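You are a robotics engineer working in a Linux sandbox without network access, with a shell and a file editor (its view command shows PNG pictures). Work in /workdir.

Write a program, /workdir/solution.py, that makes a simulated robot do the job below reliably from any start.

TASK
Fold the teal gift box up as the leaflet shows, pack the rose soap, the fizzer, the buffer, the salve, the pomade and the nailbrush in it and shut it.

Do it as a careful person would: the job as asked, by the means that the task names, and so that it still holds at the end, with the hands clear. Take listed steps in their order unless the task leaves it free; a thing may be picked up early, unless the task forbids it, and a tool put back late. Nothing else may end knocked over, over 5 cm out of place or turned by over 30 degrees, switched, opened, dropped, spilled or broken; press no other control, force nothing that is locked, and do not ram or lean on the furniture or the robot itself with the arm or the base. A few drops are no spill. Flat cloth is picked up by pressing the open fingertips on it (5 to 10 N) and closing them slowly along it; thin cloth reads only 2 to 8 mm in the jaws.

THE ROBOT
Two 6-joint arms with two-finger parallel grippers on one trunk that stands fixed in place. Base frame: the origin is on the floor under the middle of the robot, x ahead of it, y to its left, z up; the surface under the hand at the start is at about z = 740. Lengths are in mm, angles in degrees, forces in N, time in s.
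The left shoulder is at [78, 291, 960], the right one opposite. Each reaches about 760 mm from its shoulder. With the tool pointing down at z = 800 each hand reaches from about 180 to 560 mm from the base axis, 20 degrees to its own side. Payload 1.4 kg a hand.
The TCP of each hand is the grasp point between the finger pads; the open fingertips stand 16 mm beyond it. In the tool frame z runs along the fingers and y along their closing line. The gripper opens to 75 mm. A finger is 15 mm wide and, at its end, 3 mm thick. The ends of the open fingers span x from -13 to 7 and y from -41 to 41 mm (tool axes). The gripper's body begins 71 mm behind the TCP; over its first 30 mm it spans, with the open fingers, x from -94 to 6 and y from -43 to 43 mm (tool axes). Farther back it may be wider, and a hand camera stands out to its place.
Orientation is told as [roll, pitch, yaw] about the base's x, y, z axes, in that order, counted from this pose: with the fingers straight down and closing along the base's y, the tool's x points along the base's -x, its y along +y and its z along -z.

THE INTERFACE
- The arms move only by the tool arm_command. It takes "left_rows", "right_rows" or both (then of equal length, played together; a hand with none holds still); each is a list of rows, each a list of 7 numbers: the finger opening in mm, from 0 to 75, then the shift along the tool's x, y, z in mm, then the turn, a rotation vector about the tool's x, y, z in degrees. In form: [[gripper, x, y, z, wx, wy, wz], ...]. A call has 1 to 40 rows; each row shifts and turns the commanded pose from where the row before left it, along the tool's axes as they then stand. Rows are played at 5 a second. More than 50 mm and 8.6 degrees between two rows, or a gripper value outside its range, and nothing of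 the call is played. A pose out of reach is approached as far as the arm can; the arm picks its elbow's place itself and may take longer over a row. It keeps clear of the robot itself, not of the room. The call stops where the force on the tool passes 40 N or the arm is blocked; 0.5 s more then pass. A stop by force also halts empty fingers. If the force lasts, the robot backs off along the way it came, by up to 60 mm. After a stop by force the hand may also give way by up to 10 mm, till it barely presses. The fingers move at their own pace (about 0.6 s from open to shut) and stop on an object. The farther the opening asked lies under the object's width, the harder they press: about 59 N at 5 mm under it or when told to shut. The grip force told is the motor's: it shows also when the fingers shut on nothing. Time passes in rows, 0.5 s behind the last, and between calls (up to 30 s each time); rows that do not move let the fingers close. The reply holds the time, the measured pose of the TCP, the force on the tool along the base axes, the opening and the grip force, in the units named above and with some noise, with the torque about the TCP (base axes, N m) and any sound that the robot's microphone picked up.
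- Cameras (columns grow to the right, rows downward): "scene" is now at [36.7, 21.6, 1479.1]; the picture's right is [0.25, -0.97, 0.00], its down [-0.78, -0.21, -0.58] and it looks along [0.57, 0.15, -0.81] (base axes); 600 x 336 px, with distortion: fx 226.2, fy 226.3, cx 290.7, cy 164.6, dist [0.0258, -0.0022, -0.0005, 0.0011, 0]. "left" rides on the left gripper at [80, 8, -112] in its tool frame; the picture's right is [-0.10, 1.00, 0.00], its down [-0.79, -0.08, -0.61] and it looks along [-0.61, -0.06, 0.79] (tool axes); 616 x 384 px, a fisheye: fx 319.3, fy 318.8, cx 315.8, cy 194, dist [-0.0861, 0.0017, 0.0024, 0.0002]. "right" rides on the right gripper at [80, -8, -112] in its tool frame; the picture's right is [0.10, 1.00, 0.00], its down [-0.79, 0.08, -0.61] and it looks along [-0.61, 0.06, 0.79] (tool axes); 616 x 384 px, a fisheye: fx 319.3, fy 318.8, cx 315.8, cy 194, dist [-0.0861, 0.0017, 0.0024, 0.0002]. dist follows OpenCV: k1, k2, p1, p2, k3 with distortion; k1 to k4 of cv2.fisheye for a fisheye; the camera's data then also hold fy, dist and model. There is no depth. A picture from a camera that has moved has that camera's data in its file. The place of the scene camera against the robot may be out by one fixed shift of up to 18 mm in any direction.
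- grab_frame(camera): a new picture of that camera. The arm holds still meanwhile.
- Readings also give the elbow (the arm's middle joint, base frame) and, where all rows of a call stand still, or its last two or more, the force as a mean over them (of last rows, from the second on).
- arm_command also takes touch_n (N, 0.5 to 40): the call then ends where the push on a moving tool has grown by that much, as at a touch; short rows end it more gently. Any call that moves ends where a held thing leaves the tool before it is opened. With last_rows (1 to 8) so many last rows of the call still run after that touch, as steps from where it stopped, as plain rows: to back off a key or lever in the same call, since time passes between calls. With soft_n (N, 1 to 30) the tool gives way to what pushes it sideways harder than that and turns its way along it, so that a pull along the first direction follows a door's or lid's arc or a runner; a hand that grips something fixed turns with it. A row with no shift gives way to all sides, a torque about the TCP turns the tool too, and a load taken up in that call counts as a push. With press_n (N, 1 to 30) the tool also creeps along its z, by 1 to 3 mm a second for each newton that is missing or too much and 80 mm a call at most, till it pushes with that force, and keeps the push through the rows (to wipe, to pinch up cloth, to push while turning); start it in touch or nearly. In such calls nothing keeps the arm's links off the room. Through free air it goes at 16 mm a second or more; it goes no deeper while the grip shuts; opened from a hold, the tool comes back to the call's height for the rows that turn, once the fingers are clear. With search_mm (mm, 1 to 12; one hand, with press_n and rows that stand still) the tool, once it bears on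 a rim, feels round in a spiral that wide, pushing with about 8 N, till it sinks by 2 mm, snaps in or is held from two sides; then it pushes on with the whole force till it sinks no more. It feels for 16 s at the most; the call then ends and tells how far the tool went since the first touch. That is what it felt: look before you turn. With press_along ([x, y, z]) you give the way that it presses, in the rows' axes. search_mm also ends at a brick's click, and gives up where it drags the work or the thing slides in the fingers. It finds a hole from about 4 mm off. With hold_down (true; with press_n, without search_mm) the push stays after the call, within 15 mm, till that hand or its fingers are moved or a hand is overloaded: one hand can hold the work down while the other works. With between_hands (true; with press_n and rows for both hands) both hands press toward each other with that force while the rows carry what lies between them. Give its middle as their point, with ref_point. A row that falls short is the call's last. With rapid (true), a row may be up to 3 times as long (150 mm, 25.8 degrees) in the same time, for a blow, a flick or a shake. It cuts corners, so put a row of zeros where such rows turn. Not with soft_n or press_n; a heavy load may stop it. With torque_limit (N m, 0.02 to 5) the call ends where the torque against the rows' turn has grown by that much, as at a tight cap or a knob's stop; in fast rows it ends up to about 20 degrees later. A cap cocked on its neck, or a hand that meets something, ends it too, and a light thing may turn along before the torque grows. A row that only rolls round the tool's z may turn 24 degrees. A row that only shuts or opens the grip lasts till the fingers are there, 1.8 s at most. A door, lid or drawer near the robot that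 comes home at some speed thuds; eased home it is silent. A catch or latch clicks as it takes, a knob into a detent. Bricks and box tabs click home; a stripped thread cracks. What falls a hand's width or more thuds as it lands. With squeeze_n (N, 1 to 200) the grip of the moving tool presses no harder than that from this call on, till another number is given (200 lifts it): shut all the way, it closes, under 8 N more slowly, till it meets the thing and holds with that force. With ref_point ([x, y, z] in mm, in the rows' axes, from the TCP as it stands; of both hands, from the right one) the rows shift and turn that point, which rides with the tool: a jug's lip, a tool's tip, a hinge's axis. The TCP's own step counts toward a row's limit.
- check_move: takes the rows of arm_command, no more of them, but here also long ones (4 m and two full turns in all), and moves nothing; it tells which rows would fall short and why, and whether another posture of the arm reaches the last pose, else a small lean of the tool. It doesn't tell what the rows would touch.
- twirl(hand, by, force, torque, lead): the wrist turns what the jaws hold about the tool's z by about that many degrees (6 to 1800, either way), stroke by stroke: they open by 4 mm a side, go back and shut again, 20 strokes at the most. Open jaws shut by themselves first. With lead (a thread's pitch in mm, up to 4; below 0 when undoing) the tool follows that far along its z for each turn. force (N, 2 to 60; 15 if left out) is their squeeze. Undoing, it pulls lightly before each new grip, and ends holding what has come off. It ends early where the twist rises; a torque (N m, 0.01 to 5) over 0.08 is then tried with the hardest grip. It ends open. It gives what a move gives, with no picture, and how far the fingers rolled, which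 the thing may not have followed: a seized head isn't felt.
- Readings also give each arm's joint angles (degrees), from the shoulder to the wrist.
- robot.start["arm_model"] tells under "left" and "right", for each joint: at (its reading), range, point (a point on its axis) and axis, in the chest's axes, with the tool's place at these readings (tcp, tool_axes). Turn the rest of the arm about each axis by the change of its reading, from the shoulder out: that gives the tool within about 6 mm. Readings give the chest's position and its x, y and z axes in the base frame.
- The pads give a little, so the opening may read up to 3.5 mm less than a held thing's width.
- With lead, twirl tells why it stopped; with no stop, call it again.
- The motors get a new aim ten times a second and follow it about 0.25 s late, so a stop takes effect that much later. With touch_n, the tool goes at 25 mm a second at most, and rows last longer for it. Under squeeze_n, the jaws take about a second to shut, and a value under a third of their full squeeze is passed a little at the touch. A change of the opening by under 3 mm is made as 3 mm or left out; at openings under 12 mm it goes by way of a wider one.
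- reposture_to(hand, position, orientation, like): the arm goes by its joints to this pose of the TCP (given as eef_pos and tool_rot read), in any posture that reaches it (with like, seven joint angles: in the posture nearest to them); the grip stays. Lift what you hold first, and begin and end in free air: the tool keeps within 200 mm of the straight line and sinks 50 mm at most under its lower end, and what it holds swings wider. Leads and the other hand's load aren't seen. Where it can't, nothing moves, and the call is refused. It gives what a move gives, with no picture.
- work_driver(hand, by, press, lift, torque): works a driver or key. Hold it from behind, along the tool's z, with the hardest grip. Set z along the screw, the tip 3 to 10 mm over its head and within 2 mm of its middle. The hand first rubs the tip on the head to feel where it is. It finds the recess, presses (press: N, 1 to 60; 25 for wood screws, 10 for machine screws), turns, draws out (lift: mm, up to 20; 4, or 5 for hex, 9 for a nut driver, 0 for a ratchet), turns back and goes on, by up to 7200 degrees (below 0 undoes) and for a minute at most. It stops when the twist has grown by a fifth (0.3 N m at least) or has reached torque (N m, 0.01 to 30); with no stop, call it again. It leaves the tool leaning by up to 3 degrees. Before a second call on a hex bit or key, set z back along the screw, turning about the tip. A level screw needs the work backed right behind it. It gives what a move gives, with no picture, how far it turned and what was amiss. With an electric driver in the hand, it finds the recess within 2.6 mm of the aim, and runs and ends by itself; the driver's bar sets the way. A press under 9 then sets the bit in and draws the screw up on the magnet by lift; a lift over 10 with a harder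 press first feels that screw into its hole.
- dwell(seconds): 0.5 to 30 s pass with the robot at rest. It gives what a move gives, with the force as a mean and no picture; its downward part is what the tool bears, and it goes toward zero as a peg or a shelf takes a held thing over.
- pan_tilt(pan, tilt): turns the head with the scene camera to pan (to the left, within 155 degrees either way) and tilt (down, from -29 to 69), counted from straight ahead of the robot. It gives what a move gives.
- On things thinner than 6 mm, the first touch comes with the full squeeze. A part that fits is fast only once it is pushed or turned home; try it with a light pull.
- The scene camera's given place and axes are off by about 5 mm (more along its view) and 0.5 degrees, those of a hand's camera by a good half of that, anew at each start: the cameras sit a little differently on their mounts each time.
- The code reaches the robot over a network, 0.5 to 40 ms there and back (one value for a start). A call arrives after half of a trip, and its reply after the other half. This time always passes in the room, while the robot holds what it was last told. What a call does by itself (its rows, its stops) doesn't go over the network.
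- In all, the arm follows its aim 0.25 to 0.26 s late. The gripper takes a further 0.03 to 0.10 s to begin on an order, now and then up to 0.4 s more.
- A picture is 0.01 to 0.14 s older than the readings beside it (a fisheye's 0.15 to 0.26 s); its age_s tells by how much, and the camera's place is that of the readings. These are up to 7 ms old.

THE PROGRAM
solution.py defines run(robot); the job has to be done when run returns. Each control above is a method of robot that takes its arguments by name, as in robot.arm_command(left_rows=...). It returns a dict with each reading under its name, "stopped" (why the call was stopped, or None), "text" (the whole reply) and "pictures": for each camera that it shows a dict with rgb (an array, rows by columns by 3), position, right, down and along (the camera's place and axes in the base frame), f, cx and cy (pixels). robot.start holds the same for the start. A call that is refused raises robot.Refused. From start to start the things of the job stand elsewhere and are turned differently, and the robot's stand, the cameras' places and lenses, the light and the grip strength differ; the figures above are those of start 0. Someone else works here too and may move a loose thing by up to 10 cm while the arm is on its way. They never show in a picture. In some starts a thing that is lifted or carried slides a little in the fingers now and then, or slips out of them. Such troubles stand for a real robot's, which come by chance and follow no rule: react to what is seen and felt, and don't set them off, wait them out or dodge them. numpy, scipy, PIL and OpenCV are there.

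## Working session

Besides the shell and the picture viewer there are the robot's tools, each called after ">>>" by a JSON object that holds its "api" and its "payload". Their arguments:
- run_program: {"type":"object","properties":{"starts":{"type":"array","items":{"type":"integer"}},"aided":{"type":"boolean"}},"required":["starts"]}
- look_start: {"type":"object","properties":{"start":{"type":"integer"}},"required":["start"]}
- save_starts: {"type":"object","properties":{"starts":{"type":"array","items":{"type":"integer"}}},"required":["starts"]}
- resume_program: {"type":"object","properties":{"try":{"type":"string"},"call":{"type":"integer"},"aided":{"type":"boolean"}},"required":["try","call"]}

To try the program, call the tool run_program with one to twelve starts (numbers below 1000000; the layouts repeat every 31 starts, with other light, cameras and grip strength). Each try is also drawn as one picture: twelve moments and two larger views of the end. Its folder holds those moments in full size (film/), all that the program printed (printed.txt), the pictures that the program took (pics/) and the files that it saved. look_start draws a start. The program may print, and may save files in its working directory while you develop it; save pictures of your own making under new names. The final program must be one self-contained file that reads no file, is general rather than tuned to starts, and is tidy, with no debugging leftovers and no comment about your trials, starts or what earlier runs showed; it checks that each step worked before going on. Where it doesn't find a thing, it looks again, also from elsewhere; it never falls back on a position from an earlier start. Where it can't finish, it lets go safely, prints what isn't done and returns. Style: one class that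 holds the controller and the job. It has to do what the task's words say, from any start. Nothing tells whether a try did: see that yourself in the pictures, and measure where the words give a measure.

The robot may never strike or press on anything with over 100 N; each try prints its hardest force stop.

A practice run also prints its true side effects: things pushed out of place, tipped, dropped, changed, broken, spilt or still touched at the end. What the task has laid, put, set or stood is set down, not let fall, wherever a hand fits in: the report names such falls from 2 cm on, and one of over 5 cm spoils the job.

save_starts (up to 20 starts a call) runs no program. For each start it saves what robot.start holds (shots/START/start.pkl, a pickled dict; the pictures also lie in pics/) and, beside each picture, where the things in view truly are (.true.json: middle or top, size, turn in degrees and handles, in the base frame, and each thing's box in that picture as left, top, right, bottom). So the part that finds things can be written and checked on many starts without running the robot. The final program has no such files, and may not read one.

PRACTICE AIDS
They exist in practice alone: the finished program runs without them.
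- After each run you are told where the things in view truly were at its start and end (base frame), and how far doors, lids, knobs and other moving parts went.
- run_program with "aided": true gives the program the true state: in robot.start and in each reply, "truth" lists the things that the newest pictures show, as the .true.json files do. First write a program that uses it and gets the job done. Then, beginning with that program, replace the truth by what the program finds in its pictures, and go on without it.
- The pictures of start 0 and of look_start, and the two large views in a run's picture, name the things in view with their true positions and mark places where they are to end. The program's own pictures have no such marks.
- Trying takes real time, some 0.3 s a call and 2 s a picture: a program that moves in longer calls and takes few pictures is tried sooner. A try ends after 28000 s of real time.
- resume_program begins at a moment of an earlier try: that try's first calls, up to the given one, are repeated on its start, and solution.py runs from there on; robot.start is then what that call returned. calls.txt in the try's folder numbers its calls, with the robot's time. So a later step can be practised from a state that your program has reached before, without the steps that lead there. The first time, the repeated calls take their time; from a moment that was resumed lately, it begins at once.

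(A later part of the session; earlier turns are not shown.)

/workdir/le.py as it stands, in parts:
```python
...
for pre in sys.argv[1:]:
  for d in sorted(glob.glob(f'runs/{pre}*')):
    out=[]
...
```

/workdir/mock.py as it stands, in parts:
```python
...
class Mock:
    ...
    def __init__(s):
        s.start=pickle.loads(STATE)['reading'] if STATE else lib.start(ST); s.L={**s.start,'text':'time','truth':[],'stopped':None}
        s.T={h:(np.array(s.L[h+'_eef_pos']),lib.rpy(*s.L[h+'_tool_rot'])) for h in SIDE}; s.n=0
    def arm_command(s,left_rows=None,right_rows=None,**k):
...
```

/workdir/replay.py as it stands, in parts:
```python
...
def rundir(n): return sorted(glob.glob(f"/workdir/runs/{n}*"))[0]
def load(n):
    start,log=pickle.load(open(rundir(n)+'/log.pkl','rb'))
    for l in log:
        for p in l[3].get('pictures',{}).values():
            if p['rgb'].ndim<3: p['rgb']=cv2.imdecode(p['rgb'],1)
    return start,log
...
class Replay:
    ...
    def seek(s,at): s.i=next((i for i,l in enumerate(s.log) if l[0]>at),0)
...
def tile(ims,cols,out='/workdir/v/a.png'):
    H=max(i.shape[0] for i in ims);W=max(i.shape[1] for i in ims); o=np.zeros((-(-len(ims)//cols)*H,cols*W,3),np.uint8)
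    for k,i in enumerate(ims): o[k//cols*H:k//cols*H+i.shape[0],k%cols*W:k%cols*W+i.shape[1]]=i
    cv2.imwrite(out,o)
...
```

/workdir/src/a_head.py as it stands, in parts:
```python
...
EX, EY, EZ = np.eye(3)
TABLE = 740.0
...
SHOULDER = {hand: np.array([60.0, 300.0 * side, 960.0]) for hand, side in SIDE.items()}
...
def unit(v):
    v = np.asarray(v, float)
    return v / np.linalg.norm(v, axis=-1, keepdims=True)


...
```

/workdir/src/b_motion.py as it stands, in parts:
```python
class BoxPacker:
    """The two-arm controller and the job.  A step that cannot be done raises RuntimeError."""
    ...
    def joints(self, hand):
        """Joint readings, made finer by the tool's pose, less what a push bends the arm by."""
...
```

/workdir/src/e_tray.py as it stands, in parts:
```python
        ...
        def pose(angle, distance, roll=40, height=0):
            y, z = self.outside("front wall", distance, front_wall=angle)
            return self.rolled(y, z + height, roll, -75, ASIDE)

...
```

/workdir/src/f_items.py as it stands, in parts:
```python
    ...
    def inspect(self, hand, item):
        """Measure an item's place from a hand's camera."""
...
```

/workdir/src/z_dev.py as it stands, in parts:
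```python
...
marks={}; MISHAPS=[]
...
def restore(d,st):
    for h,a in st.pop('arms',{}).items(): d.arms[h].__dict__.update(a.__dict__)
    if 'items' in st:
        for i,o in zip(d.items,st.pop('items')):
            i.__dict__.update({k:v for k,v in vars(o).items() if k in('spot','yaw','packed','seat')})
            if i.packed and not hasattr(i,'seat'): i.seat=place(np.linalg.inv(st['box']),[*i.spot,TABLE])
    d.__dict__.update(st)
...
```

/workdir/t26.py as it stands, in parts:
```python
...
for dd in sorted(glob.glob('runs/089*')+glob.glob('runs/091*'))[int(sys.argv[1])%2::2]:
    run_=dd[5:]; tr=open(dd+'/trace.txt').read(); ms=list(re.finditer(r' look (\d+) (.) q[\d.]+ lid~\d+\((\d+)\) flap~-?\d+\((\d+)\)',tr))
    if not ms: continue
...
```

```bash
cd /workdir && cat > rk.py <<'EOF'
"""rk.py prefix...: what each rake did"""
import glob,pickle,sys,re,numpy as np
from types import SimpleNamespace
for pre in sys.argv[1:]:
  for d in sorted(glob.glob(f'runs/{pre}*')):
    try: tr=open(d+'/trace.txt').read()
    except FileNotFoundError: continue
    R=list(re.finditer(r'RAKE (\w[\w ]*) \[.*?\[(\d+) (.) [^\]]*\](?: z([+-]\d+))?',tr,re.S))
    if not R: continue
    start,log=pickle.load(open(d+'/log.pkl','rb')); L={n:o for n,k,a,o in log}
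    for m in R:
        c=int(m[2]); h={'l':'left','r':'right'}[m[3]]; s=''; last=None
        for n in range(c,c+13):
            T=[t for t in L.get(n,{}).get('truth',[]) if t['name']==m[1]]
            if T:
                v=(*map(int,T[0]['centre']),int(T[0]['tilt']))
                if v!=last: s+=' %d:%s'%(n-c,','.join(map(str,v))); last=v
        o=L[c+3]; from scipy.spatial.transform import Rotation as Ro
        Rm=Ro.from_euler('xyz',o[h+'_tool_rot'],degrees=True).as_matrix()
        print(d[5:].replace('start',''),m[1][:3],c,'z',m[4],'pitch%.0f'%np.degrees(np.arccos(Rm[2,2])),s)
EOF
python3 rk.py 087 088 089 091 092; python3 - <<'EOF'
from replay import *
start,log=load('092_start172'); P={n:o['pictures'] for n,k,a,o in log if k=='grab_frame'}
ims=[]
for n in (227,239,242):
    for c,p in P[n].items():
        im=p['rgb'][...,::-1]
        ims.append(im[::-1,::-1] if c!='scene' else cv2.resize(im[20:200,100:400],None,fx=2,fy=2,interpolation=cv2.INTER_CUBIC))
tile(ims,3)
EOF
```

```text
087_6 buf 184 z +1 pitch37  0:708,405,750,0 2:709,406,750,0 3:711,406,750,0 4:645,397,750,0
088_13 nai 161 z -2 pitch33  0:687,195,750,0 5:689,194,750,0 6:690,194,750,0 7:628,209,750,0
088_25 nai 174 z +0 pitch51  0:753,376,750,0 6:686,365,750,0 7:685,364,750,0
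088_27 pom 153 z +0 pitch45  0:700,76,749,0 5:704,83,749,0
088_27 pom 166 z +0 pitch45  0:704,83,749,0 5:682,95,761,85
088_27 pom 182 z -7 pitch41  0:682,95,761,85 3:683,112,760,43 4:691,110,749,0 5:691,111,749,0
088_27 pom 195 z -0 pitch37  0:691,111,749,0 5:693,111,749,0 7:631,132,749,0
088_29 buf 193 z -0 pitch31  0:558,159,750,0 4:559,159,750,0 6:500,179,750,0
088_9 pom 179 z None pitch63  0:770,147,749,0
088_9 pom 194 z None pitch63  0:770,147,749,0
088_9 pom 209 z None pitch63  0:770,147,749,0
088_9 pom 224 z None pitch63  0:770,147,749,0
088_9 pom 239 z None pitch63  0:770,147,749,0
088_9 pom 254 z None pitch63  0:770,147,749,0
088_9 pom 269 z None pitch63  0:770,147,749,0
089_37 buf 177 z -0 pitch37  0:708,405,750,0 2:709,406,750,0 3:710,406,750,0 4:646,398,750,0
089_40 pom 178 z +1 pitch64  0:770,147,749,0 3:772,147,749,0 4:769,148,749,0 5:703,165,749,0
089_40 pom 191 z -1 pitch40  0:703,165,749,0 4:705,164,749,0 6:636,182,749,0 7:635,182,749,0
089_45 pom 189 z -0 pitch31  0:696,252,749,0 5:699,252,749,0 7:632,262,749,0
091_141 pom 203 z -1 pitch48  0:750,245,749,0 5:751,245,749,0 7:748,245,749,0
091_141 pom 218 z -1 pitch47  0:748,245,749,0 5:749,246,749,0 7:726,254,761,85
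091_141 pom 236 z -16 pitch38  0:726,254,761,85 3:698,254,749,0 5:625,255,749,0
092_161 buf 181 z +1 pitch36  0:708,405,750,0 4:709,406,750,0 5:648,400,750,0 6:647,400,750,0
092_164 pom 185 z +3 pitch67  0:770,147,749,0 5:773,147,749,0 6:772,147,749,0 7:702,163,749,0
092_164 pom 200 z +0 pitch39  0:702,163,749,0 4:705,163,749,0 6:639,180,749,0
092_167 fiz 194 z -3 pitch32  0:679,-433,750,0 3:680,-433,750,0 5:614,-417,750,0
092_172 pom 212 z -3 pitch47  0:750,245,749,0 7:749,245,749,0
092_172 pom 227 z -2 pitch48  0:749,245,749,0 4:696,245,753,168
```

View /workdir/v/a.png

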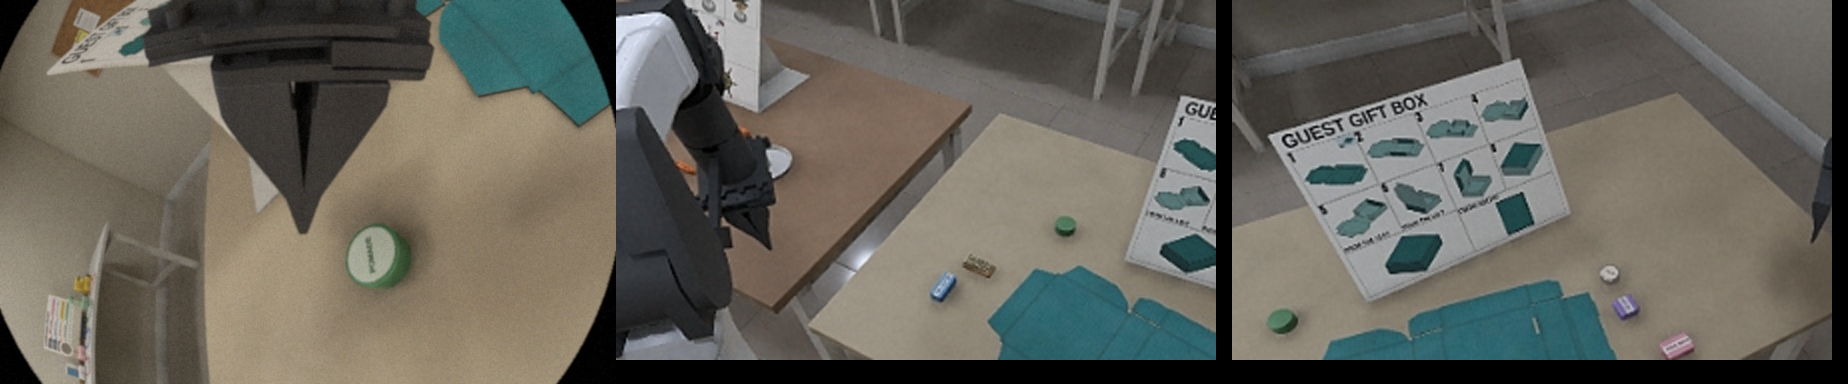

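```bash
cd /workdir && cat > t27.py <<'EOF'
from replay import *
for run_,c,name in (('092_start172',212,'pomade'),('092_start172',227,'pomade'),('091_start141',203,'pomade'),('091_start141',218,'pomade'),('092_start164',185,'pomade'),('092_start164',200,'pomade'),('092_start161',181,'buffer')):
    r=Replay(run_); M=pickle.load(open(rundir(run_)+'/marks.pkl','rb')); d=BoxPacker(r); st=pickle.loads(M[str(c-2)]); st.pop('n'); restore(d,st)
    it=next(i for i in d.items if i.name==name); r.seek(c-1); d.inspect('left',it)
    out=unit([*(it.spot-SHOULDER['left'][:2]),0]); lat=np.cross(EZ,out); L={l[0]:l for l in r.log}; s=''
    for n in range(c+1,c+8):
        if L[n][1]!='arm_command': break
        d.reading={**d.reading,**L[n][3]}; p=d.pose('left')[0]-[*it.spot,TABLE]
        s+=' | r%d %.0f %.0f %.0f q3=%.0f'%(len(L[n][2].get('left_rows',[])),p@out,p@lat,p[2],d.joints('left')[2])
    print(run_[:3],c,s)
EOF
python3 t27.py
```

```text
092 212  | r5 10 2 46 q3=46 | r1 10 -1 48 q3=46 | r1 6 2 40 q3=48 | r1 9 -1 47 q3=47 | r8 8 -3 18 q3=46 | r1 9 -2 21 q3=46 | r16 -72 1 1 q3=83
092 227  | r5 9 1 47 q3=48 | r8 8 -0 19 q3=47 | r1 9 -0 21 q3=47 | r16 -73 1 1 q3=83 | r7 -62 1 76 q3=82 | r26 -503 214 250 q3=93
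091 203  | r5 10 1 46 q3=45 | r1 10 0 47 q3=45 | r1 8 0 44 q3=46 | r1 4 -0 38 q3=47 | r8 10 -1 20 q3=46 | r1 9 -2 23 q3=46 | r16 -71 2 2 q3=82
091 218  | r5 11 1 47 q3=47 | r1 11 0 48 q3=47 | r1 7 1 41 q3=48 | r1 7 1 42 q3=48 | r8 9 1 20 q3=47 | r1 11 1 24 q3=47 | r16 -71 3 3 q3=83
092 185  | r5 9 5 45 q3=45 | r1 10 -0 46 q3=45 | r1 5 3 37 q3=46 | r1 11 1 51 q3=44 | r8 11 0 23 q3=39 | r1 10 1 25 q3=40 | r16 -63 4 20 q3=79
092 200  | r5 9 5 47 q3=50 | r1 11 -0 49 q3=50 | r1 8 -0 47 q3=50 | r8 8 0 21 q3=51 | r1 8 0 22 q3=51 | r16 -62 4 21 q3=84 | r7 -62 2 78 q3=84
092 181  | r4 10 -2 48 q3=43 | r1 11 0 46 q3=43 | r8 7 0 22 q3=45 | r1 7 1 28 q3=44 | r16 -63 0 22 q3=81 | r7 -63 0 74 q3=80 | r21 -426 161 252 q3=92
```

```bash
cd /workdir && cat src/f_items.py
```

```text
    # ------------------------------------------------------------------- items

    def others(self, item):
        return [other for other in self.items if other is not item]

    def boxed(self, points):
        """Whether points of the table lie within the tray's walls."""
        inside = abs((points - self.box[:2, 3]) @ self.box[:2, :2]) < [96, 80]
        return bool(self.locked) and inside.all()

    def match(self, view, item, spot, others):
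        return fit_item(view, item, spot, others, self.table.edge, self.boxed(spot))

    def find_items(self):
        """Find the table and the items that are not packed yet.  Gives those that are missing."""
        self.park(*SIDE)
        missing = [item for item in self.items if not item.packed]
        for item in self.items:
            if item.packed:
                item.spot = place(self.box, item.seat)[:2]
        floor = place(self.box, list(product((-52, 0, 52), (-32, 32), [0])))[:, :2]
        for pan, tilt in ((0, 54), (28, 54), (-28, 54), (0, 42), (0, 68)):
            if not missing:
                break
            self.heed(self.robot.pan_tilt(pan=pan, tilt=tilt))
            view = self.snap("scene")
            table = survey(view)
            self.table = self.table or table
            matches = [
                (np.linalg.norm((look - item.look) / LOOK_SPREAD), spot, item)
                for (spot, look), item in product(zip(table.spots, table.looks), missing)
            ]
            if self.locked:
                matches += product([6.0], floor, missing)  # colours cannot be told in the tray
            for unlikeness, spot, item in sorted(matches, key=lambda match: match[0]):
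                placed = [other for other in self.items if other not in missing]
                free = all(item_distance(other, spot) > 8 for other in placed)
                if item in missing and free and unlikeness <= 6:
                    score, *found = self.match(view, item, spot, placed)
                    if score > 0.28 + 0.008 * unlikeness:
                        item.spot, item.yaw = found
                        missing.remove(item)
        return missing

    def inspect(self, hand, item):
        """Measure an item's place from a hand's camera."""
        self.feel_command(hand)
        view = self.snap(hand)
        score, *found = self.match(view, item, item.spot, self.others(item))
        if score < item.match:
            raise RuntimeError(f"the {item.name} is not where it was")
        item.spot, item.yaw = found

    def clearance(self, hand, q, opening, item):
        """How far a hand is from the box, the other items, the leaflet, the deck and the table."""
        spheres = arm_spheres(hand, q, self.arms[hand].cal, opening)[:-12]
        centres, (x, y, z, radius) = spheres[:, :3], spheres.T
        ahead, beside = self.table.stand.T[..., None]
        stand = np.hypot(np.maximum(ahead + 0.3 * (z - TABLE) - x, 0), beside - y)
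        gaps = [item_distance(other, centres) for other in self.others(item)]
        gaps = [np.maximum(gap, z - TABLE - 22) for gap in gaps]
        gaps.append(card_distance(panel_frames(self.box, self.angles), centres))
        gaps.append(stand.min(0, initial=1e3) - 10)
        gaps.append(np.maximum(x - DECK_X, z - DECK_Z - 10))
        gaps.append(np.where(radius > 15, z - TABLE - 12, np.inf))
        return (np.min(gaps, 0) - radius).min()

    def posture(self, hand, item, p, R, opening):
        """A pose of the finger pads, the place above it, and how much room the arm has there."""
        above = p + 62 * EZ - 20 * R[:, 2] * [1, 1, 0]
        deep, low, high = (self.solve(hand, at, R, PAD) for at in (p - 4 * EZ, p + 6 * EZ, above))
        room = min(joint_margin(deep), joint_margin(low) - 4, joint_margin(high) - 4, 20)
        if room > 0:
            room = min(room, 2 * self.clearance(hand, low, opening, item) + 4)
        return SimpleNamespace(p=p, R=R, above=above, q=high, opening=opening, room=room)

    def grasp(self, hand, item, spot, yaw, pitch, opening):
        """The best hold on an item at a spot, with the tool pitched about its closing line."""
        postures = []
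        for heading in range(0, 360, 30) if yaw is None else (yaw, yaw + 180):
            side = turn(heading * EZ) @ EX
            R = tool_axes(-EZ * cos(pitch) - side * sin(pitch), side)
            posture = self.posture(hand, item, np.array([*spot, TABLE + 11]), R, opening)
            posture.heading = heading
            posture.merit = posture.room + 2 * side[:2] @ unit(SHOULDER[hand][:2] - spot)
            postures.append(posture)
        return max(postures, key=lambda posture: (posture.room > 0, posture.merit))

    def plan_carry(self, hand, item, spot, yaw):
        """How a hand best takes an item to a spot, if it can; at any yaw if none is given."""
        plans = []
        for across, pitch in product((0,) if item.round else (0, 90), range(-34, 39, 6)):
            span = item.length if across else item.width
            heading = None if item.round else item.yaw + across
            take = self.grasp(hand, item, item.spot, heading, pitch, min(span + 24, 75))
            if take.room > 0:
                heading = None if yaw is None else yaw + across
                give = self.grasp(hand, item, spot, heading, pitch, span + 8)
                plan = SimpleNamespace(take=take, give=give, across=across, span=span)
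                plan.merit = min(take.merit, give.merit) - 0.15 * abs(pitch - 8) - 0.3 * span
                if give.room > 0:
                    plans.append(plan)
        return max(plans, key=lambda plan: plan.merit, default=None)

    def go_above(self, hand, posture, opening=None):
        self.park(OTHER[hand])
        self.add_swing(hand, posture.q, 45.0, opening)
        self.play()

    def touch_down(self, hand, p, R):
        """Lower the finger pads to a point, where the fingers or their load should come to rest."""
        self.move(hand, p + 24 * EZ, R, PAD, step=10.0)
        self.settle(hand, 2.0)
        self.add_line(hand, p + 6 * EZ, step=5.0)
        self.move(hand, p - 4 * EZ, push=-2 * EZ, step=2.5)
        height = self.pose(hand, PAD)[0][2] - p[2]
        self.move(hand, p + (height + 1) * EZ, push=0 * EZ)
        return height

    def take(self, hand, item, plan):
        self.grip(hand, plan.take.opening)
        if self.touch_down(hand, plan.take.p, plan.take.R) > 10:
            raise RuntimeError(f"the fingers do not get round the {item.name}")
        self.move(hand, self.pose(hand, PAD, self.arms[hand].goal)[0] + 3 * EZ)
        self.load = hand, plan.take
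        self.grip(hand, 0.0, GENTLE)
        self.wait()
        self.check_hold(hand, item)
        self.move(hand, plan.take.above, step=8.0)
        self.check_hold(hand, item)

    def check_hold(self, hand, item):
        if self.opening(hand) < item.height - 5:
            raise RuntimeError(f"the {item.name} is not held")

    def put_back(self):
        """Set an item that is still in the fingers down where it was taken."""
        (hand, posture), self.load = self.load, None
        if self.opening(hand) > 8:
            self.go_above(hand, posture)
            self.touch_down(hand, posture.p, posture.R)
            self.grip(hand, self.opening(hand) + 12)

    def give(self, hand, item, plan, p, R):
        self.check_hold(hand, item)
        item.spot, item.yaw = p[:2], plan.give.heading - plan.across
        self.touch_down(hand, p, R)
        self.grip(hand, self.opening(hand) + 9)
        self.load = None
        self.move(hand, p + plan.give.above - plan.give.p, step=8.0)
        self.grip(hand, 75.0)
        self.inspect(hand, item)

    def fetch(self, hand, item, spot, yaw=None):
        """Pick an item up so that it can be put down at a spot.  Gives the plan, if any."""
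        plan = self.plan_carry(hand, item, spot, yaw)
        for tolerance in (10, 10, 25, np.inf):
            if plan is None:
                return None
            self.go_above(hand, plan.take, 75.0)
            self.inspect(hand, item)
            before, plan = plan.take, self.plan_carry(hand, item, spot, yaw)
            if plan:
                moved = before.p - plan.take.p + (before.R - plan.take.R) @ [20, 0, -20]
                if np.linalg.norm(moved) < tolerance:
                    self.go_above(hand, plan.take)
                    self.take(hand, item, plan)
                    return plan
        return None

    def rake(self, hand, item):
        """Draw an item that is too far to grasp nearer, with a fingertip pressed on it."""
        out = unit([*(item.spot - SHOULDER[hand][:2]), 0.0])

        def plan(*sides):
            postures = []
            for pitch, side, beyond in product(range(30, 71, 4), sides, (-4, 2, 8)):
                R = tool_axes(out * sin(pitch) - EZ * cos(pitch), side)
                p = [*item.spot, TABLE + 22] + beyond * out - R @ (TIP - PAD)
                posture = self.posture(hand, item, p, R, 0.0)
                postures.append(((posture.room > 0, posture.room + 2 * beyond), posture))
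            best = max(postures, key=lambda entry: entry[0])[1]
            if best.room <= 0:
                raise RuntimeError(f"the {item.name} is out of reach")
            return best

        posture = plan(np.cross(EZ, out), np.cross(out, EZ))
        self.go_above(hand, posture, 0.0)
        self.inspect(hand, item)
        posture = plan(posture.R[:, 0])
        p = posture.p + self.touch_down(hand, posture.p, posture.R) * EZ
        self.add_line(hand, push=-4 * EZ)
        self.move(hand, p - 70 * out, push=-4 * EZ - 2 * out, step=5.0)
        self.lift(hand, 85)
        item.spot = item.spot - 55 * out[:2]

    def hands_for(self, item):
        return sorted(SIDE, key=lambda hand: np.linalg.norm(item.spot - SHOULDER[hand][:2]))

    def swept(self, points):
        """How far points are outside the area that the blank passes over between its stations."""
        poses = [self.station(name) for name in ("far wall", "near wall", "ears", "inner wall")]
        poses += [] if self.locked else [self.box]
        area = cv2.convexHull(np.float32(np.vstack([place(T, EDGES.points)[:, :2] for T in poses])))
        return -np.array([cv2.pointPolygonTest(area, tuple(point), True) for point in points])

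    def set_aside(self, item):
        """Move an item to a free spot beside the blank's way that is within easy reach."""
        hand = self.hands_for(item)[0]
        spots = self.table.room
        reach = np.linalg.norm(spots - SHOULDER[hand][:2], axis=1)
        spots = spots[(reach < 475) & (spots[:, 0] > 325)]
        spots = spots[self.swept(spots) > item.length / 2 + 28]
        free = np.min([item_distance(other, spots) for other in self.others(item)], 0)
        merit = np.minimum(free - item.length / 2, 32) + abs(spots) @ [0.01, -0.05]
        for spot in spots[np.argsort(-merit)[:15:5]]:
            plan = self.fetch(hand, item, spot)
            if plan:
                self.go_above(hand, plan.give)
                return self.give(hand, item, plan, plan.give.p, plan.give.R)
        self.rake(hand, item)

    def in_the_way(self, item):
        reach = np.linalg.norm(item.spot - SHOULDER[self.hands_for(item)[0]][:2])
        covered = self.swept([item.spot])[0] < item.length / 2 + 16
        return (covered or reach > 488 or item.spot[0] < 312) and not self.is_in(item)

    def clear_table(self):
        """Set aside the items that lie where the box must slide, or too far or near to pack."""
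        for _ in range(14):
            for item in self.find_items():
                raise RuntimeError(f"the {item.name} cannot be found")
            waiting = [item for item in self.items if self.in_the_way(item)]
            if not waiting:
                return
            self.set_aside(min(waiting, key=lambda item: item.spot[0]))
        raise RuntimeError("the table cannot be cleared")

    def uncover(self):
        """Draw the tray back from items that its lid hides or hems in, and set them aside."""
        self.slide_tray("flap")
        self.clear_table()
        self.slide_tray("packing")

    def free_slots(self, item, yaw):
        """Places in the box where there is room for an item, those nearest its own slot first."""
        own = self.station("packing")[:3, :3] @ [*item.slot, CARD + 11]
        corners = item_outline(item, yaw)
        cover = np.vstack([corners, corners / 2, (corners + np.roll(corners, 1, 0)) / 2])
        shifts = product(range(-120, 121, 8), range(-80, 81, 8), [0])
        for slot in own + sorted(shifts, key=np.linalg.norm):
            spot = place(self.box, slot)[:2]
            free = all(item_distance(other, spot + cover).min() > 2 for other in self.others(item))
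            if free and (abs(slot[:2] + corners @ self.box[:2, :2]) < [84, 66]).all():
                yield slot

    def pack_item(self, item):
        """Put an item into a free slot.  Tells if a hand could reach both."""
        yaw = 90 + np.degrees(np.arctan2(self.box[1, 0], self.box[0, 0]))
        slots = list(self.free_slots(item, yaw))[:30:2]
        for slot, hand in product(slots, self.hands_for(item)):
            plan = self.fetch(hand, item, place(self.box, slot)[:2], yaw)
            if plan:
                before = self.box[:3, :3]
                self.go_above(hand, plan.give)
                self.check_hold(hand, item)
                self.look(hand)
                p, R = place(self.arms[hand].box, slot), self.box[:3, :3] @ before.T @ plan.give.R
                self.give(hand, item, plan, p, R)
                return True
        return False

    def is_in(self, item):
        return item.packed or self.boxed(item.spot + item_outline(item, item.yaw))

    def pack(self):
        self.slide_tray("packing")
        if self.find_items():
            self.uncover()
        for item in sorted(self.items, key=lambda item: (self.hands_for(item), -item.slot[0])):
            if not self.is_in(item) and not self.pack_item(item):
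                if self.in_the_way(item):
                    self.uncover()
                else:
                    self.set_aside(item)
                self.pack_item(item)
            if not self.is_in(item):
                raise RuntimeError(f"the {item.name} is not in the box")
            item.packed, item.seat = True, place(np.linalg.inv(self.box), [*item.spot, TABLE])
        self.park(*SIDE)
```

```bash
cd /workdir && cat src/g_job.py && cat final.sh && wc src/*.py && sed -n 1,110p src/a_head.py
```

```text
    # --------------------------------------------------------------------- job

    def release(self, hand):
        """Stop pressing, open wide about the lower fingertip and draw back along the fingers."""
        self.move(hand, push=0 * EZ)
        p, R = self.pose(hand)
        gap, lower = self.opening(hand), np.clip(-5 * R[2, 1], -1, 1) * EY / 2
        if gap > 1.5 and p[2] < TABLE + 65:
            p = p + R @ lower * gap
            wide = 32.0 if self.locked and hand == self.front_hand else 70.0
            for gap in np.linspace(gap, max(gap, wide), 6)[1:]:
                self.add_line(hand, p, R, TIP + lower * gap, gap)
            self.play()
        p = self.pose(hand, q=self.arms[hand].goal)[0]
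        self.move(hand, p - max(TABLE + 65 - p[2], 30) * R[:, 2], R, TIP, step=8.0)

    def let_go(self):
        """Stop pressing and gripping, and take both hands out of the way."""
        for hand in SIDE:
            self.abandon(hand)
        if self.load:
            with suppress(RuntimeError):
                self.put_back()
        for hand in sorted(SIDE, key=lambda hand: -self.pose(hand)[0][2]):
            with suppress(RuntimeError):
                self.release(hand)
        with suppress(RuntimeError):
            self.park(*SIDE)

    def attempt(self, name, step):
        """Do a step; after a mishap let go, find the box again and start the step anew."""
        self.worked, self.nudge = set(), 0.0
        for tried in range(9):
            try:
                if tried and self.table:
                    self.find_box(changed=list(self.worked))
                step()
                return True
            except Exception as mishap:  # whatever went wrong, the hands must come clear
                print(f"Could not {name}: {mishap}")
                self.let_go()
        return False

    def steps(self):
        return [
            ("calibrate the arms", self.calibrate),
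            ("make room for the blank", self.clear_table),
            ("fold the far wall", partial(self.fold_side_wall, "far wall")),
            ("fold the near wall", partial(self.fold_side_wall, "near wall")),
            ("fold the ears", self.fold_ears),
            ("crease the inner wall", self.crease_inner_wall),
            ("lock the front wall", self.fold_front),
            ("fold the wings and the flap", self.fold_lid_edges),
            ("raise the back wall", self.raise_back_wall),
            ("pack the box", self.pack),
            ("shut the lid", self.shut),
        ]

    def run(self):
        steps = self.steps()
        while steps and self.attempt(*steps[0]):
            steps.pop(0)
        if steps:
            print("Not done:", ", ".join(name for name, _ in steps))
        else:
            print("The box is folded, packed and shut.")


def run(robot):
    BoxPacker(robot).run()
#!/bin/bash
cd /workdir && cat src/[a-x]*.py > solution.py && python3 -m py_compile solution.py && awk 'length>100{print FILENAME": "FNR": "$0}' solution.py; wc -l solution.py
   488   3206  21827 src/a_head.py
   121    727   5758 src/a_items.py
   279   1612  13752 src/b_motion.py
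   202   1193  10841 src/c_sight.py
   264   1675  13914 src/d_fold.py
   350   1895  17223 src/e_tray.py
   290   1637  14459 src/f_items.py
    70    299   2856 src/g_job.py
   136    676   9041 src/z_dev.py
  2200  12920 109671 total
"""Fold the teal mailer box, pack the six toiletries in it and shut it.

Lengths are in mm, angles in degrees, forces in N.  The box frame has its origin under
the middle of the box's floor, x away from the robot, y toward the lid and z up.
"""
import re
from contextlib import suppress
from functools import partial
from itertools import product
from types import SimpleNamespace

import cv2
import numpy as np
from scipy.optimize import least_squares
from scipy.spatial.transform import Rotation

EX, EY, EZ = np.eye(3)
TABLE = 740.0
DECK_X, DECK_Z = 180.0, 893.0  # front edge of the robot's deck
SIDE = {"left": 1.0, "right": -1.0}
SHOULDER = {hand: np.array([60.0, 300.0 * side, 960.0]) for hand, side in SIDE.items()}
OTHER = {"left": "right", "right": "left"}

TIP = np.array([0.0, 0.0, 16.0])  # between the fingertips, in tool axes
PAD = np.array([0.0, 0.0, 8.0])  # where the fingers hold an item
JOINT_LOW = np.array([-148.0, -88.0, 18.0, -88.0, 2.0, -118.0])
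JOINT_HIGH = np.array([148.0, 118.0, 150.0, 88.0, 178.0, 118.0])
PARKED = np.array([-45.0, 5.0, 92.0, 75.0, 90.0, 0.0])
JOINT_FRICTION = np.array([0.28, 0.72, 0.55, 0.42, 0.40, 0.45])  # lag it causes
JOINT_STIFFNESS = np.array([80.0, 80.0, 80.0, 10.0, 10.0, 10.0])  # N m / rad
JOINT_GIVE = np.array([0.02, 0.02, 0.03, 0.55, 0.6, 0.6])  # degrees / N m, unseen by the motors
# Arm calibration: joint offsets, base shift, base tilt, sag, camera turn, camera shift.
CAL_MEAN = np.r_[np.zeros(9), 0.0, -1.3, 0.06, 0.05, 0.4, 0.7, np.zeros(6)]
CAL_SPREAD = np.r_[[3.5] * 6, 25, 15, 15, 0.7, 0.7, 0.05, 0.1, 0.3, 0.5, [0.4] * 3, [4.0] * 3]

# An item's slot is its place in the box, ahead and to the left of the middle.  Its look is how
# it shows against the table from afar: lightness, red less green, blue less green, and strength.
# Its match is how well it stands out at least from near by; the shiny tin mirrors the table.
ITEM_FIELDS = "name", "length", "width", "height", "round", "slot", "look", "match"
ITEMS = [
    ("rose soap", 52, 34, 20, False, (0, -29), (0.19, 0.13, 0.21, 0.30), 0.33),
    ("fizzer", 36, 36, 20, False, (54, -35), (0.12, -0.02, 0.36, 0.32), 0.33),
    ("salve", 36, 36, 18, True, (-54, -35), (0.25, -0.05, 0.11, 0.23), 0.18),
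    ("pomade", 42, 42, 19, True, (0, 33), (0.16, -0.15, 0.07, 0.30), 0.33),
    ("buffer", 56, 24, 20, False, (55, 28), (0.02, -0.19, 0.28, 0.31), 0.30),
    ("nailbrush", 60, 28, 13, False, (-55, 27), (-0.34, 0.03, -0.06, 0.17), 0.33),
]
LOOK_SPREAD = np.array([0.08, 0.025, 0.03, 0.04])
MAP = np.dstack(np.mgrid[150:900:2.5, -720:720:2.5])  # x and y of the table map's cells

# Where the box is worked on: its least x, the most at which the hands still reach, and its y.
STATIONS = {
    "far wall": (372, 382, -44),
    "near wall": (410, 470, -40),
    "ears": (375, 386, -10),
    "inner wall": (380, 446, -10),
    "front wall": (380, 432, -10),
    "far wing": (396, 396, -105),
    "near wing": (400, 470, -105),
    "flap": (398, 440, -105),
    "lid": (390, 434, -80),
    "packing": (375, 434, 0),
}

DARK = 22.0  # colours cannot be told below this brightness
CARD = 3.0
GENTLE = 10.0  # squeeze on the items
ASIDE = 42.0  # x at which one hand works the front wall, to leave room for the other
# Ways to grip a flat panel: how much lower than the other the finger at its edge is, and squeeze.
PRIES = [(3.6, 13.0), (4.3, 13.0), (3.8, 22.0), (2.7, 13.0)]
# The lid's edges: the angle that each should rest at, and the most that it is folded by.
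LID_EDGES = [("near wing", 93, 170), ("far wing", 93, 170), ("flap", 54, 108)]
LOW = 34.0  # a panel raised by less than this does not slide up a finger
ABOVE = 0.0, 75.0, 65.0, 45.0  # roll, opening, height and offset of a pinch held over its crease


def unit(v):
    v = np.asarray(v, float)
    return v / np.linalg.norm(v, axis=-1, keepdims=True)


def cos(a):
    return np.cos(np.radians(a))


def sin(a):
    return np.sin(np.radians(a))


def turn(vector):
    """Matrix of a rotation vector."""
    return cv2.Rodrigues(np.radians(np.asarray(vector, float)))[0]


def turn_vector(matrix):
    return Rotation.from_matrix(matrix).as_rotvec(degrees=True)


def tool_axes(along, camera_side):
    """Tool orientation from the way the fingers point and the side its camera is on."""
    z = unit(along)
    x = unit(camera_side - np.dot(camera_side, z) * z)
    return np.column_stack([x, np.cross(z, x), z])


def frame(axes, origin):
    T = np.eye(4)
    T[:3, :3], T[:3, 3] = axes, origin
    return T
```

```bash
cd /workdir && cat src/b_motion.py
```

```text
class BoxPacker:
    """The two-arm controller and the job.  A step that cannot be done raises RuntimeError."""

    def __init__(self, robot):
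        self.robot = robot
        self.reading = robot.start
        self.arms = {}
        for hand in SIDE:
            self.arms[hand] = SimpleNamespace(cal=CAL_MEAN.copy(), opening=75.0, box=None)
            self.resync(hand)
        self.head = np.eye(4)  # correction of the scene camera's given place
        self.box = np.eye(4)  # mirrored when the lid lies to the robot's right
        self.angles = dict.fromkeys(CREASES, 0.0)
        self.worked = set()  # creases that the present step may have changed
        self.nudge = 0.0  # shift of the present step's station toward a hand that fell short
        self.clicks = 0
        self.locked = {}  # angles that the tabs have fixed
        self.front_hand, self.lid_hand = "right", "left"
        self.items = [SimpleNamespace(**dict(zip(ITEM_FIELDS, row)), packed=False) for row in ITEMS]
        self.load = None  # the hand that carries an item, and where it took it
        self.table = None
        self.set_share = 0.68  # share of a fold beyond its elastic range that the card keeps

    # ------------------------------------------------------------------ motion

    def joints(self, hand):
        """Joint readings, made finer by the tool's pose, less what a push bends the arm by."""
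        angles = Rotation.from_euler("xyz", self.reading[hand + "_tool_rot"], degrees=True)
        R = angles.as_matrix() @ np.diag([-1.0, 1.0, -1.0])
        fine = inverse_kinematics(hand, np.array(self.reading[hand + "_eef_pos"]), R)
        read = np.delete(self.reading[hand + "_joint angles"], 2)
        read = read if fine is None else np.clip(fine, read - 0.05, read + 0.05)
        return read - self.arms[hand].bend

    def opening(self, hand):
        return self.reading[hand + "_opening"]

    def resync(self, hand):
        """Take the measured pose as the commanded one."""
        arm = self.arms[hand]
        arm.bend, arm.doubtful = np.zeros(6), True
        arm.goal = self.joints(hand)
        arm.command = forward_kinematics(hand, arm.goal)[:2]
        arm.lead, arm.push, arm.point, arm.queue = np.zeros(6), np.zeros(3), TIP, []

    def abandon(self, hand):
        """Drop a hand's queued moves; its command and its push stay as they are."""
        arm = self.arms[hand]
        arm.goal, arm.lead, arm.queue = self.joints(hand), np.zeros(6), []

    def feel_command(self, hand):
        """After a stop, find the exact command again: moving joints trail it by their friction."""
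        arm = self.arms[hand]
        if arm.doubtful:
            arm.doubtful = False
            trails, goal = [], arm.goal
            for way in (1, -1):
                self.add_goal(hand, goal + (way + 1) * JOINT_FRICTION * [1, -1, 1, -1, 1, 1])
                self.play()
                trails.append(inverse_kinematics(hand, *arm.command) - self.joints(hand))
            q = inverse_kinematics(hand, *arm.command) - np.mean(trails, 0)
            arm.command = forward_kinematics(hand, q)[:2]

    def pose(self, hand, point=TIP, q=None):
        """Where a point of the tool is, and the tool's axes."""
        p, R, _ = true_pose(hand, self.joints(hand) if q is None else q, self.arms[hand].cal)
        return p + R @ point, R

    def solve(self, hand, p, R, point=TIP):
        return true_joints(hand, p - R @ point, R, self.arms[hand].cal)

    def spheres(self, hand, q=None):
        q = self.joints(hand) if q is None else q
        return arm_spheres(hand, q, self.arms[hand].cal, self.opening(hand))

    def add_row(self, hand):
        """Queue the command that holds the goal against friction and gives the wanted push."""
        arm = self.arms[hand]
        p, R, places, axes = forward_kinematics(hand, arm.goal)
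        torque = np.cross(axes, p + R @ arm.point - places) @ arm.push / 1000
        arm.bend = torque * JOINT_GIVE
        q = arm.goal + arm.lead + arm.bend + np.degrees(torque / JOINT_STIFFNESS)
        p, R = forward_kinematics(hand, np.clip(q, JOINT_LOW, JOINT_HIGH))[:2]
        arm.queue.append((arm.opening, p, R))

    def add_goal(self, hand, q):
        arm = self.arms[hand]
        step = q - arm.goal
        limit = np.maximum(JOINT_FRICTION, abs(arm.lead) - 0.1 * abs(step))
        arm.lead = np.clip(arm.lead + 3 * step, -limit, limit)
        arm.goal = q
        self.add_row(hand)

    def add_line(self, hand, p=None, R=None, point=None, opening=None, push=None, step=15.0):
        """Queue a straight move of a point of the tool; what is not given stays as it is."""
        arm = self.arms[hand]
        arm.point = arm.point if point is None else point
        arm.opening = arm.opening if opening is None else float(np.clip(opening, 0, 75))
        p0, R0 = self.pose(hand, arm.point, arm.goal)
        push0 = arm.push
        shift = np.zeros(3) if p is None else p - p0
        twist = np.zeros(3) if R is None else turn_vector(R0.T @ R)
        more = np.zeros(3) if push is None else push - push0
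        rows = [shift / step, twist / min(4, step / 2), more / min(4, step / 2)]
        count = int(np.linalg.norm(rows, axis=1).max()) + 1
        for t in np.arange(1, count + 1) / count:
            q = self.solve(hand, p0 + shift * t, R0 @ turn(twist * t), arm.point)
            if joint_margin(q) < -5:
                self.play()
                raise RuntimeError(f"the {hand} hand cannot reach")
            arm.push = push0 + more * t
            self.add_goal(hand, q)

    def next_rows(self, hand):
        """The rows that lead through as many of the queued poses as one call takes."""
        arm, rows = self.arms[hand], []
        while len(rows) < min(40, len(arm.queue)):
            (p, R), (opening, p1, R1) = arm.command, arm.queue[len(rows)]
            shift, twist = R.T @ (p1 - p), turn_vector(R.T @ R1)
            parts = max(1, np.linalg.norm(shift) / 48, np.linalg.norm(twist) / 8.4)
            arm.command = p + R @ shift / parts, R @ turn(twist / parts)
            if parts > 1:
                arm.queue.insert(len(rows), (opening, *arm.command))
            rows.append(np.r_[opening, shift / parts, twist / parts].tolist())
        return rows

    def heed(self, reply):
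        """Take in a reply.  A stop by force can come with any; it resets both hands' commands."""
        self.reading = {**self.reading, **reply}
        self.clicks += reply["text"].count("click")
        if reply["stopped"] and "left the tool" not in reply["text"]:
            for hand in SIDE:
                self.resync(hand)
            raise RuntimeError(reply["stopped"])
        return reply

    def play(self, **options):
        """Send the queued moves of both arms, and check that they were carried out."""
        while any(arm.queue for arm in self.arms.values()):
            commands = [(arm, arm.command) for arm in self.arms.values()]
            rows = {hand: self.next_rows(hand) for hand in SIDE if self.arms[hand].queue}
            done = max(map(len, rows.values()))
            for hand, own in rows.items():
                own += [[own[-1][0]] + [0.0] * 6] * (done - len(own))
            named = {hand + "_rows": own for hand, own in rows.items()}
            try:
                text = self.heed(self.robot.arm_command(**named, **options))["text"]
            except self.robot.Refused as refusal:
                for arm, command in commands:
                    arm.command, arm.queue = command, []
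                raise RuntimeError(refusal) from refusal
            emptied = re.search(r"stopped in row (\d+).*left the tool", text)
            if emptied:
                done = int(emptied[1]) - 1
            elif "short by" in text:
                for hand, arm in self.arms.items():
                    self.abandon(hand)
                    arm.doubtful |= hand in rows
                    if hand in rows and np.linalg.norm(arm.push) < 4:
                        self.resync(hand)
                raise RuntimeError("an arm fell short of its way")
            for hand, arm in self.arms.items():
                arm.queue = arm.queue[done:]
                if emptied:
                    arm.command = forward_kinematics(hand, self.joints(hand) + arm.bend)[:2]
                    arm.doubtful = True
                    self.add_row(hand)

    def grip(self, hand, opening, squeeze=15.0):
        self.arms[hand].opening = float(np.clip(opening, 0, 75))
        self.add_row(hand)
        self.play(squeeze_n=squeeze)

    def move(self, hand, *where, squeeze=None, **how):
        self.add_line(hand, *where, **how)
        self.play(**({"squeeze_n": squeeze} if squeeze else {}))

    def wait(self, seconds=0.5):
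        self.heed(self.robot.dwell(seconds=seconds))

    def settle(self, hand, tolerance=1.2):
        """Take out what friction has left between the goal and the arm."""
        arm = self.arms[hand]
        for _ in range(3):
            miss = self.pose(hand)[0] - self.pose(hand, q=arm.goal)[0]
            if np.linalg.norm(miss) < tolerance:
                break
            error = arm.goal - self.joints(hand)
            way = np.sign(error)
            lead = way * np.clip(way * arm.lead + abs(error), 0.7 * JOINT_FRICTION, 3.0)
            arm.lead = np.where(abs(error) < 0.07, arm.lead, lead)
            self.add_row(hand)
            self.play()

    def insist(self, hand, limit, tolerance=2.5):
        """Push harder, up to a limit, until the tool is at its goal.  Tells if it got there."""
        arm = self.arms[hand]
        for last in (False, False, False, False, True):
            miss = self.pose(hand, arm.point, arm.goal)[0] - self.pose(hand, arm.point)[0]
            if last or np.linalg.norm(miss) < tolerance:
                return np.linalg.norm(miss) < tolerance
            p, R, places, axes = forward_kinematics(hand, arm.goal)
            levers = np.cross(axes, p + R @ arm.point - places)
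            push = arm.push + np.linalg.solve(levers.T / JOINT_STIFFNESS @ levers, 1000 * miss)
            self.move(hand, push=push * min(1.0, limit / np.linalg.norm(push)), step=3.0)

    def headroom(self, hand, q, height, card):
        """How far the hand is above a height over the table, above the box and above the deck."""
        spheres = self.spheres(hand, q)[:-12]
        x, y, z, radius = *place(np.linalg.inv(self.box), spheres[:, :3]).T, spheres[:, 3]
        under = (abs(card[:, 1:2] - y) < radius + 25) & (abs(x) < radius + 125)
        floor = np.maximum(height, (under * card[:, 2:]).max(0) + 22)
        floor = np.maximum(floor, (spheres[:, 0] - radius < DECK_X) * (DECK_Z + 22 - TABLE))
        return (z - radius - floor).min()

    def add_swing(self, hand, goal, height=60.0, opening=None):
        """Queue a move by the joints, arched so that the hand passes over everything."""
        if joint_margin(goal) < 0:
            raise RuntimeError(f"the {hand} hand cannot reach")
        arm = self.arms[hand]
        arm.opening = arm.opening if opening is None else opening
        card = card_points(panel_frames(np.eye(4), self.angles))
        count = int(abs((goal - arm.goal) / [3.0, 3.0, 4.0, 5.0, 5.0, 6.0]).max() * 1.3) + 2
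        t, up = np.linspace(0, 1, count + 1), np.array([0.0, -1.0, 0.0, 0.0, 0.0, 0.0])
        path = arm.goal + np.outer(t - 0.06 * sin(360 * t), goal - arm.goal)
        needed = [
            next((a for a in range(45) if self.headroom(hand, q + a * up, height, card) > 0), 45)
            for q in path
        ]
        arch = (needed - 2.5 * count * abs(t - t[:, None])).max(1)
        rise = [path[0] + a * up for a in np.arange(2.5, arch[1], 2.5)]
        fall = [goal + a * up for a in np.arange(0, max(arch[-2], 1), 2.5)[::-1]]
        for q in (*rise, *(path + np.outer(arch, up))[1:-1], *fall):
            self.add_goal(hand, q)

    def park(self, *hands):
        for hand in hands:
            if abs(self.arms[hand].goal - PARKED).max() > 0.01:
                self.add_swing(hand, PARKED, 100.0)
        self.play()
        for hand in hands:
            self.feel_command(hand)

    def box_pose(self, box, at, along, side, offset=np.zeros(3)):
        """Room pose for a pose in the box frame; offset leads from the tip to the point meant."""
        B = box[:3, :3]
        R = tool_axes(B @ along, B @ side)
        return place(box, at), R, TIP + R.T @ B @ offset

    def add_reach(self, hand, *pose, push=None, **how):
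        """Queue a straight move in the box frame, as this hand last saw the box."""
        box = self.arms[hand].box
        push = None if push is None else box[:3, :3] @ push
        self.add_line(hand, *self.box_pose(box, *pose), push=push, **how)

    def reach(self, hand, *pose, squeeze=None, **how):
        self.add_reach(hand, *pose, **how)
        self.play(**({"squeeze_n": squeeze} if squeeze else {}))

    def hover(self, hand, *pose, height=60.0, opening=None):
        self.arms[hand].box = self.box
        self.add_swing(hand, self.solve(hand, *self.box_pose(self.box, *pose)), height, opening)
        self.play()

    def margin(self, hand, *pose):
        return joint_margin(self.solve(hand, *self.box_pose(self.box, *pose)))

    def in_box(self, hand):
        """Where the tool's working point is in the box frame."""
        arm = self.arms[hand]
        return place(np.linalg.inv(arm.box), self.pose(hand, arm.point)[0])

    def lift(self, hand, height=75.0):
        """Stop pressing and go straight up."""
        arm = self.arms[hand]
        self.add_line(hand, push=np.zeros(3))
        p = self.pose(hand, arm.point, arm.goal)[0]
        self.move(hand, np.r_[p[:2], max(p[2], TABLE + height)], step=12.0)
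```

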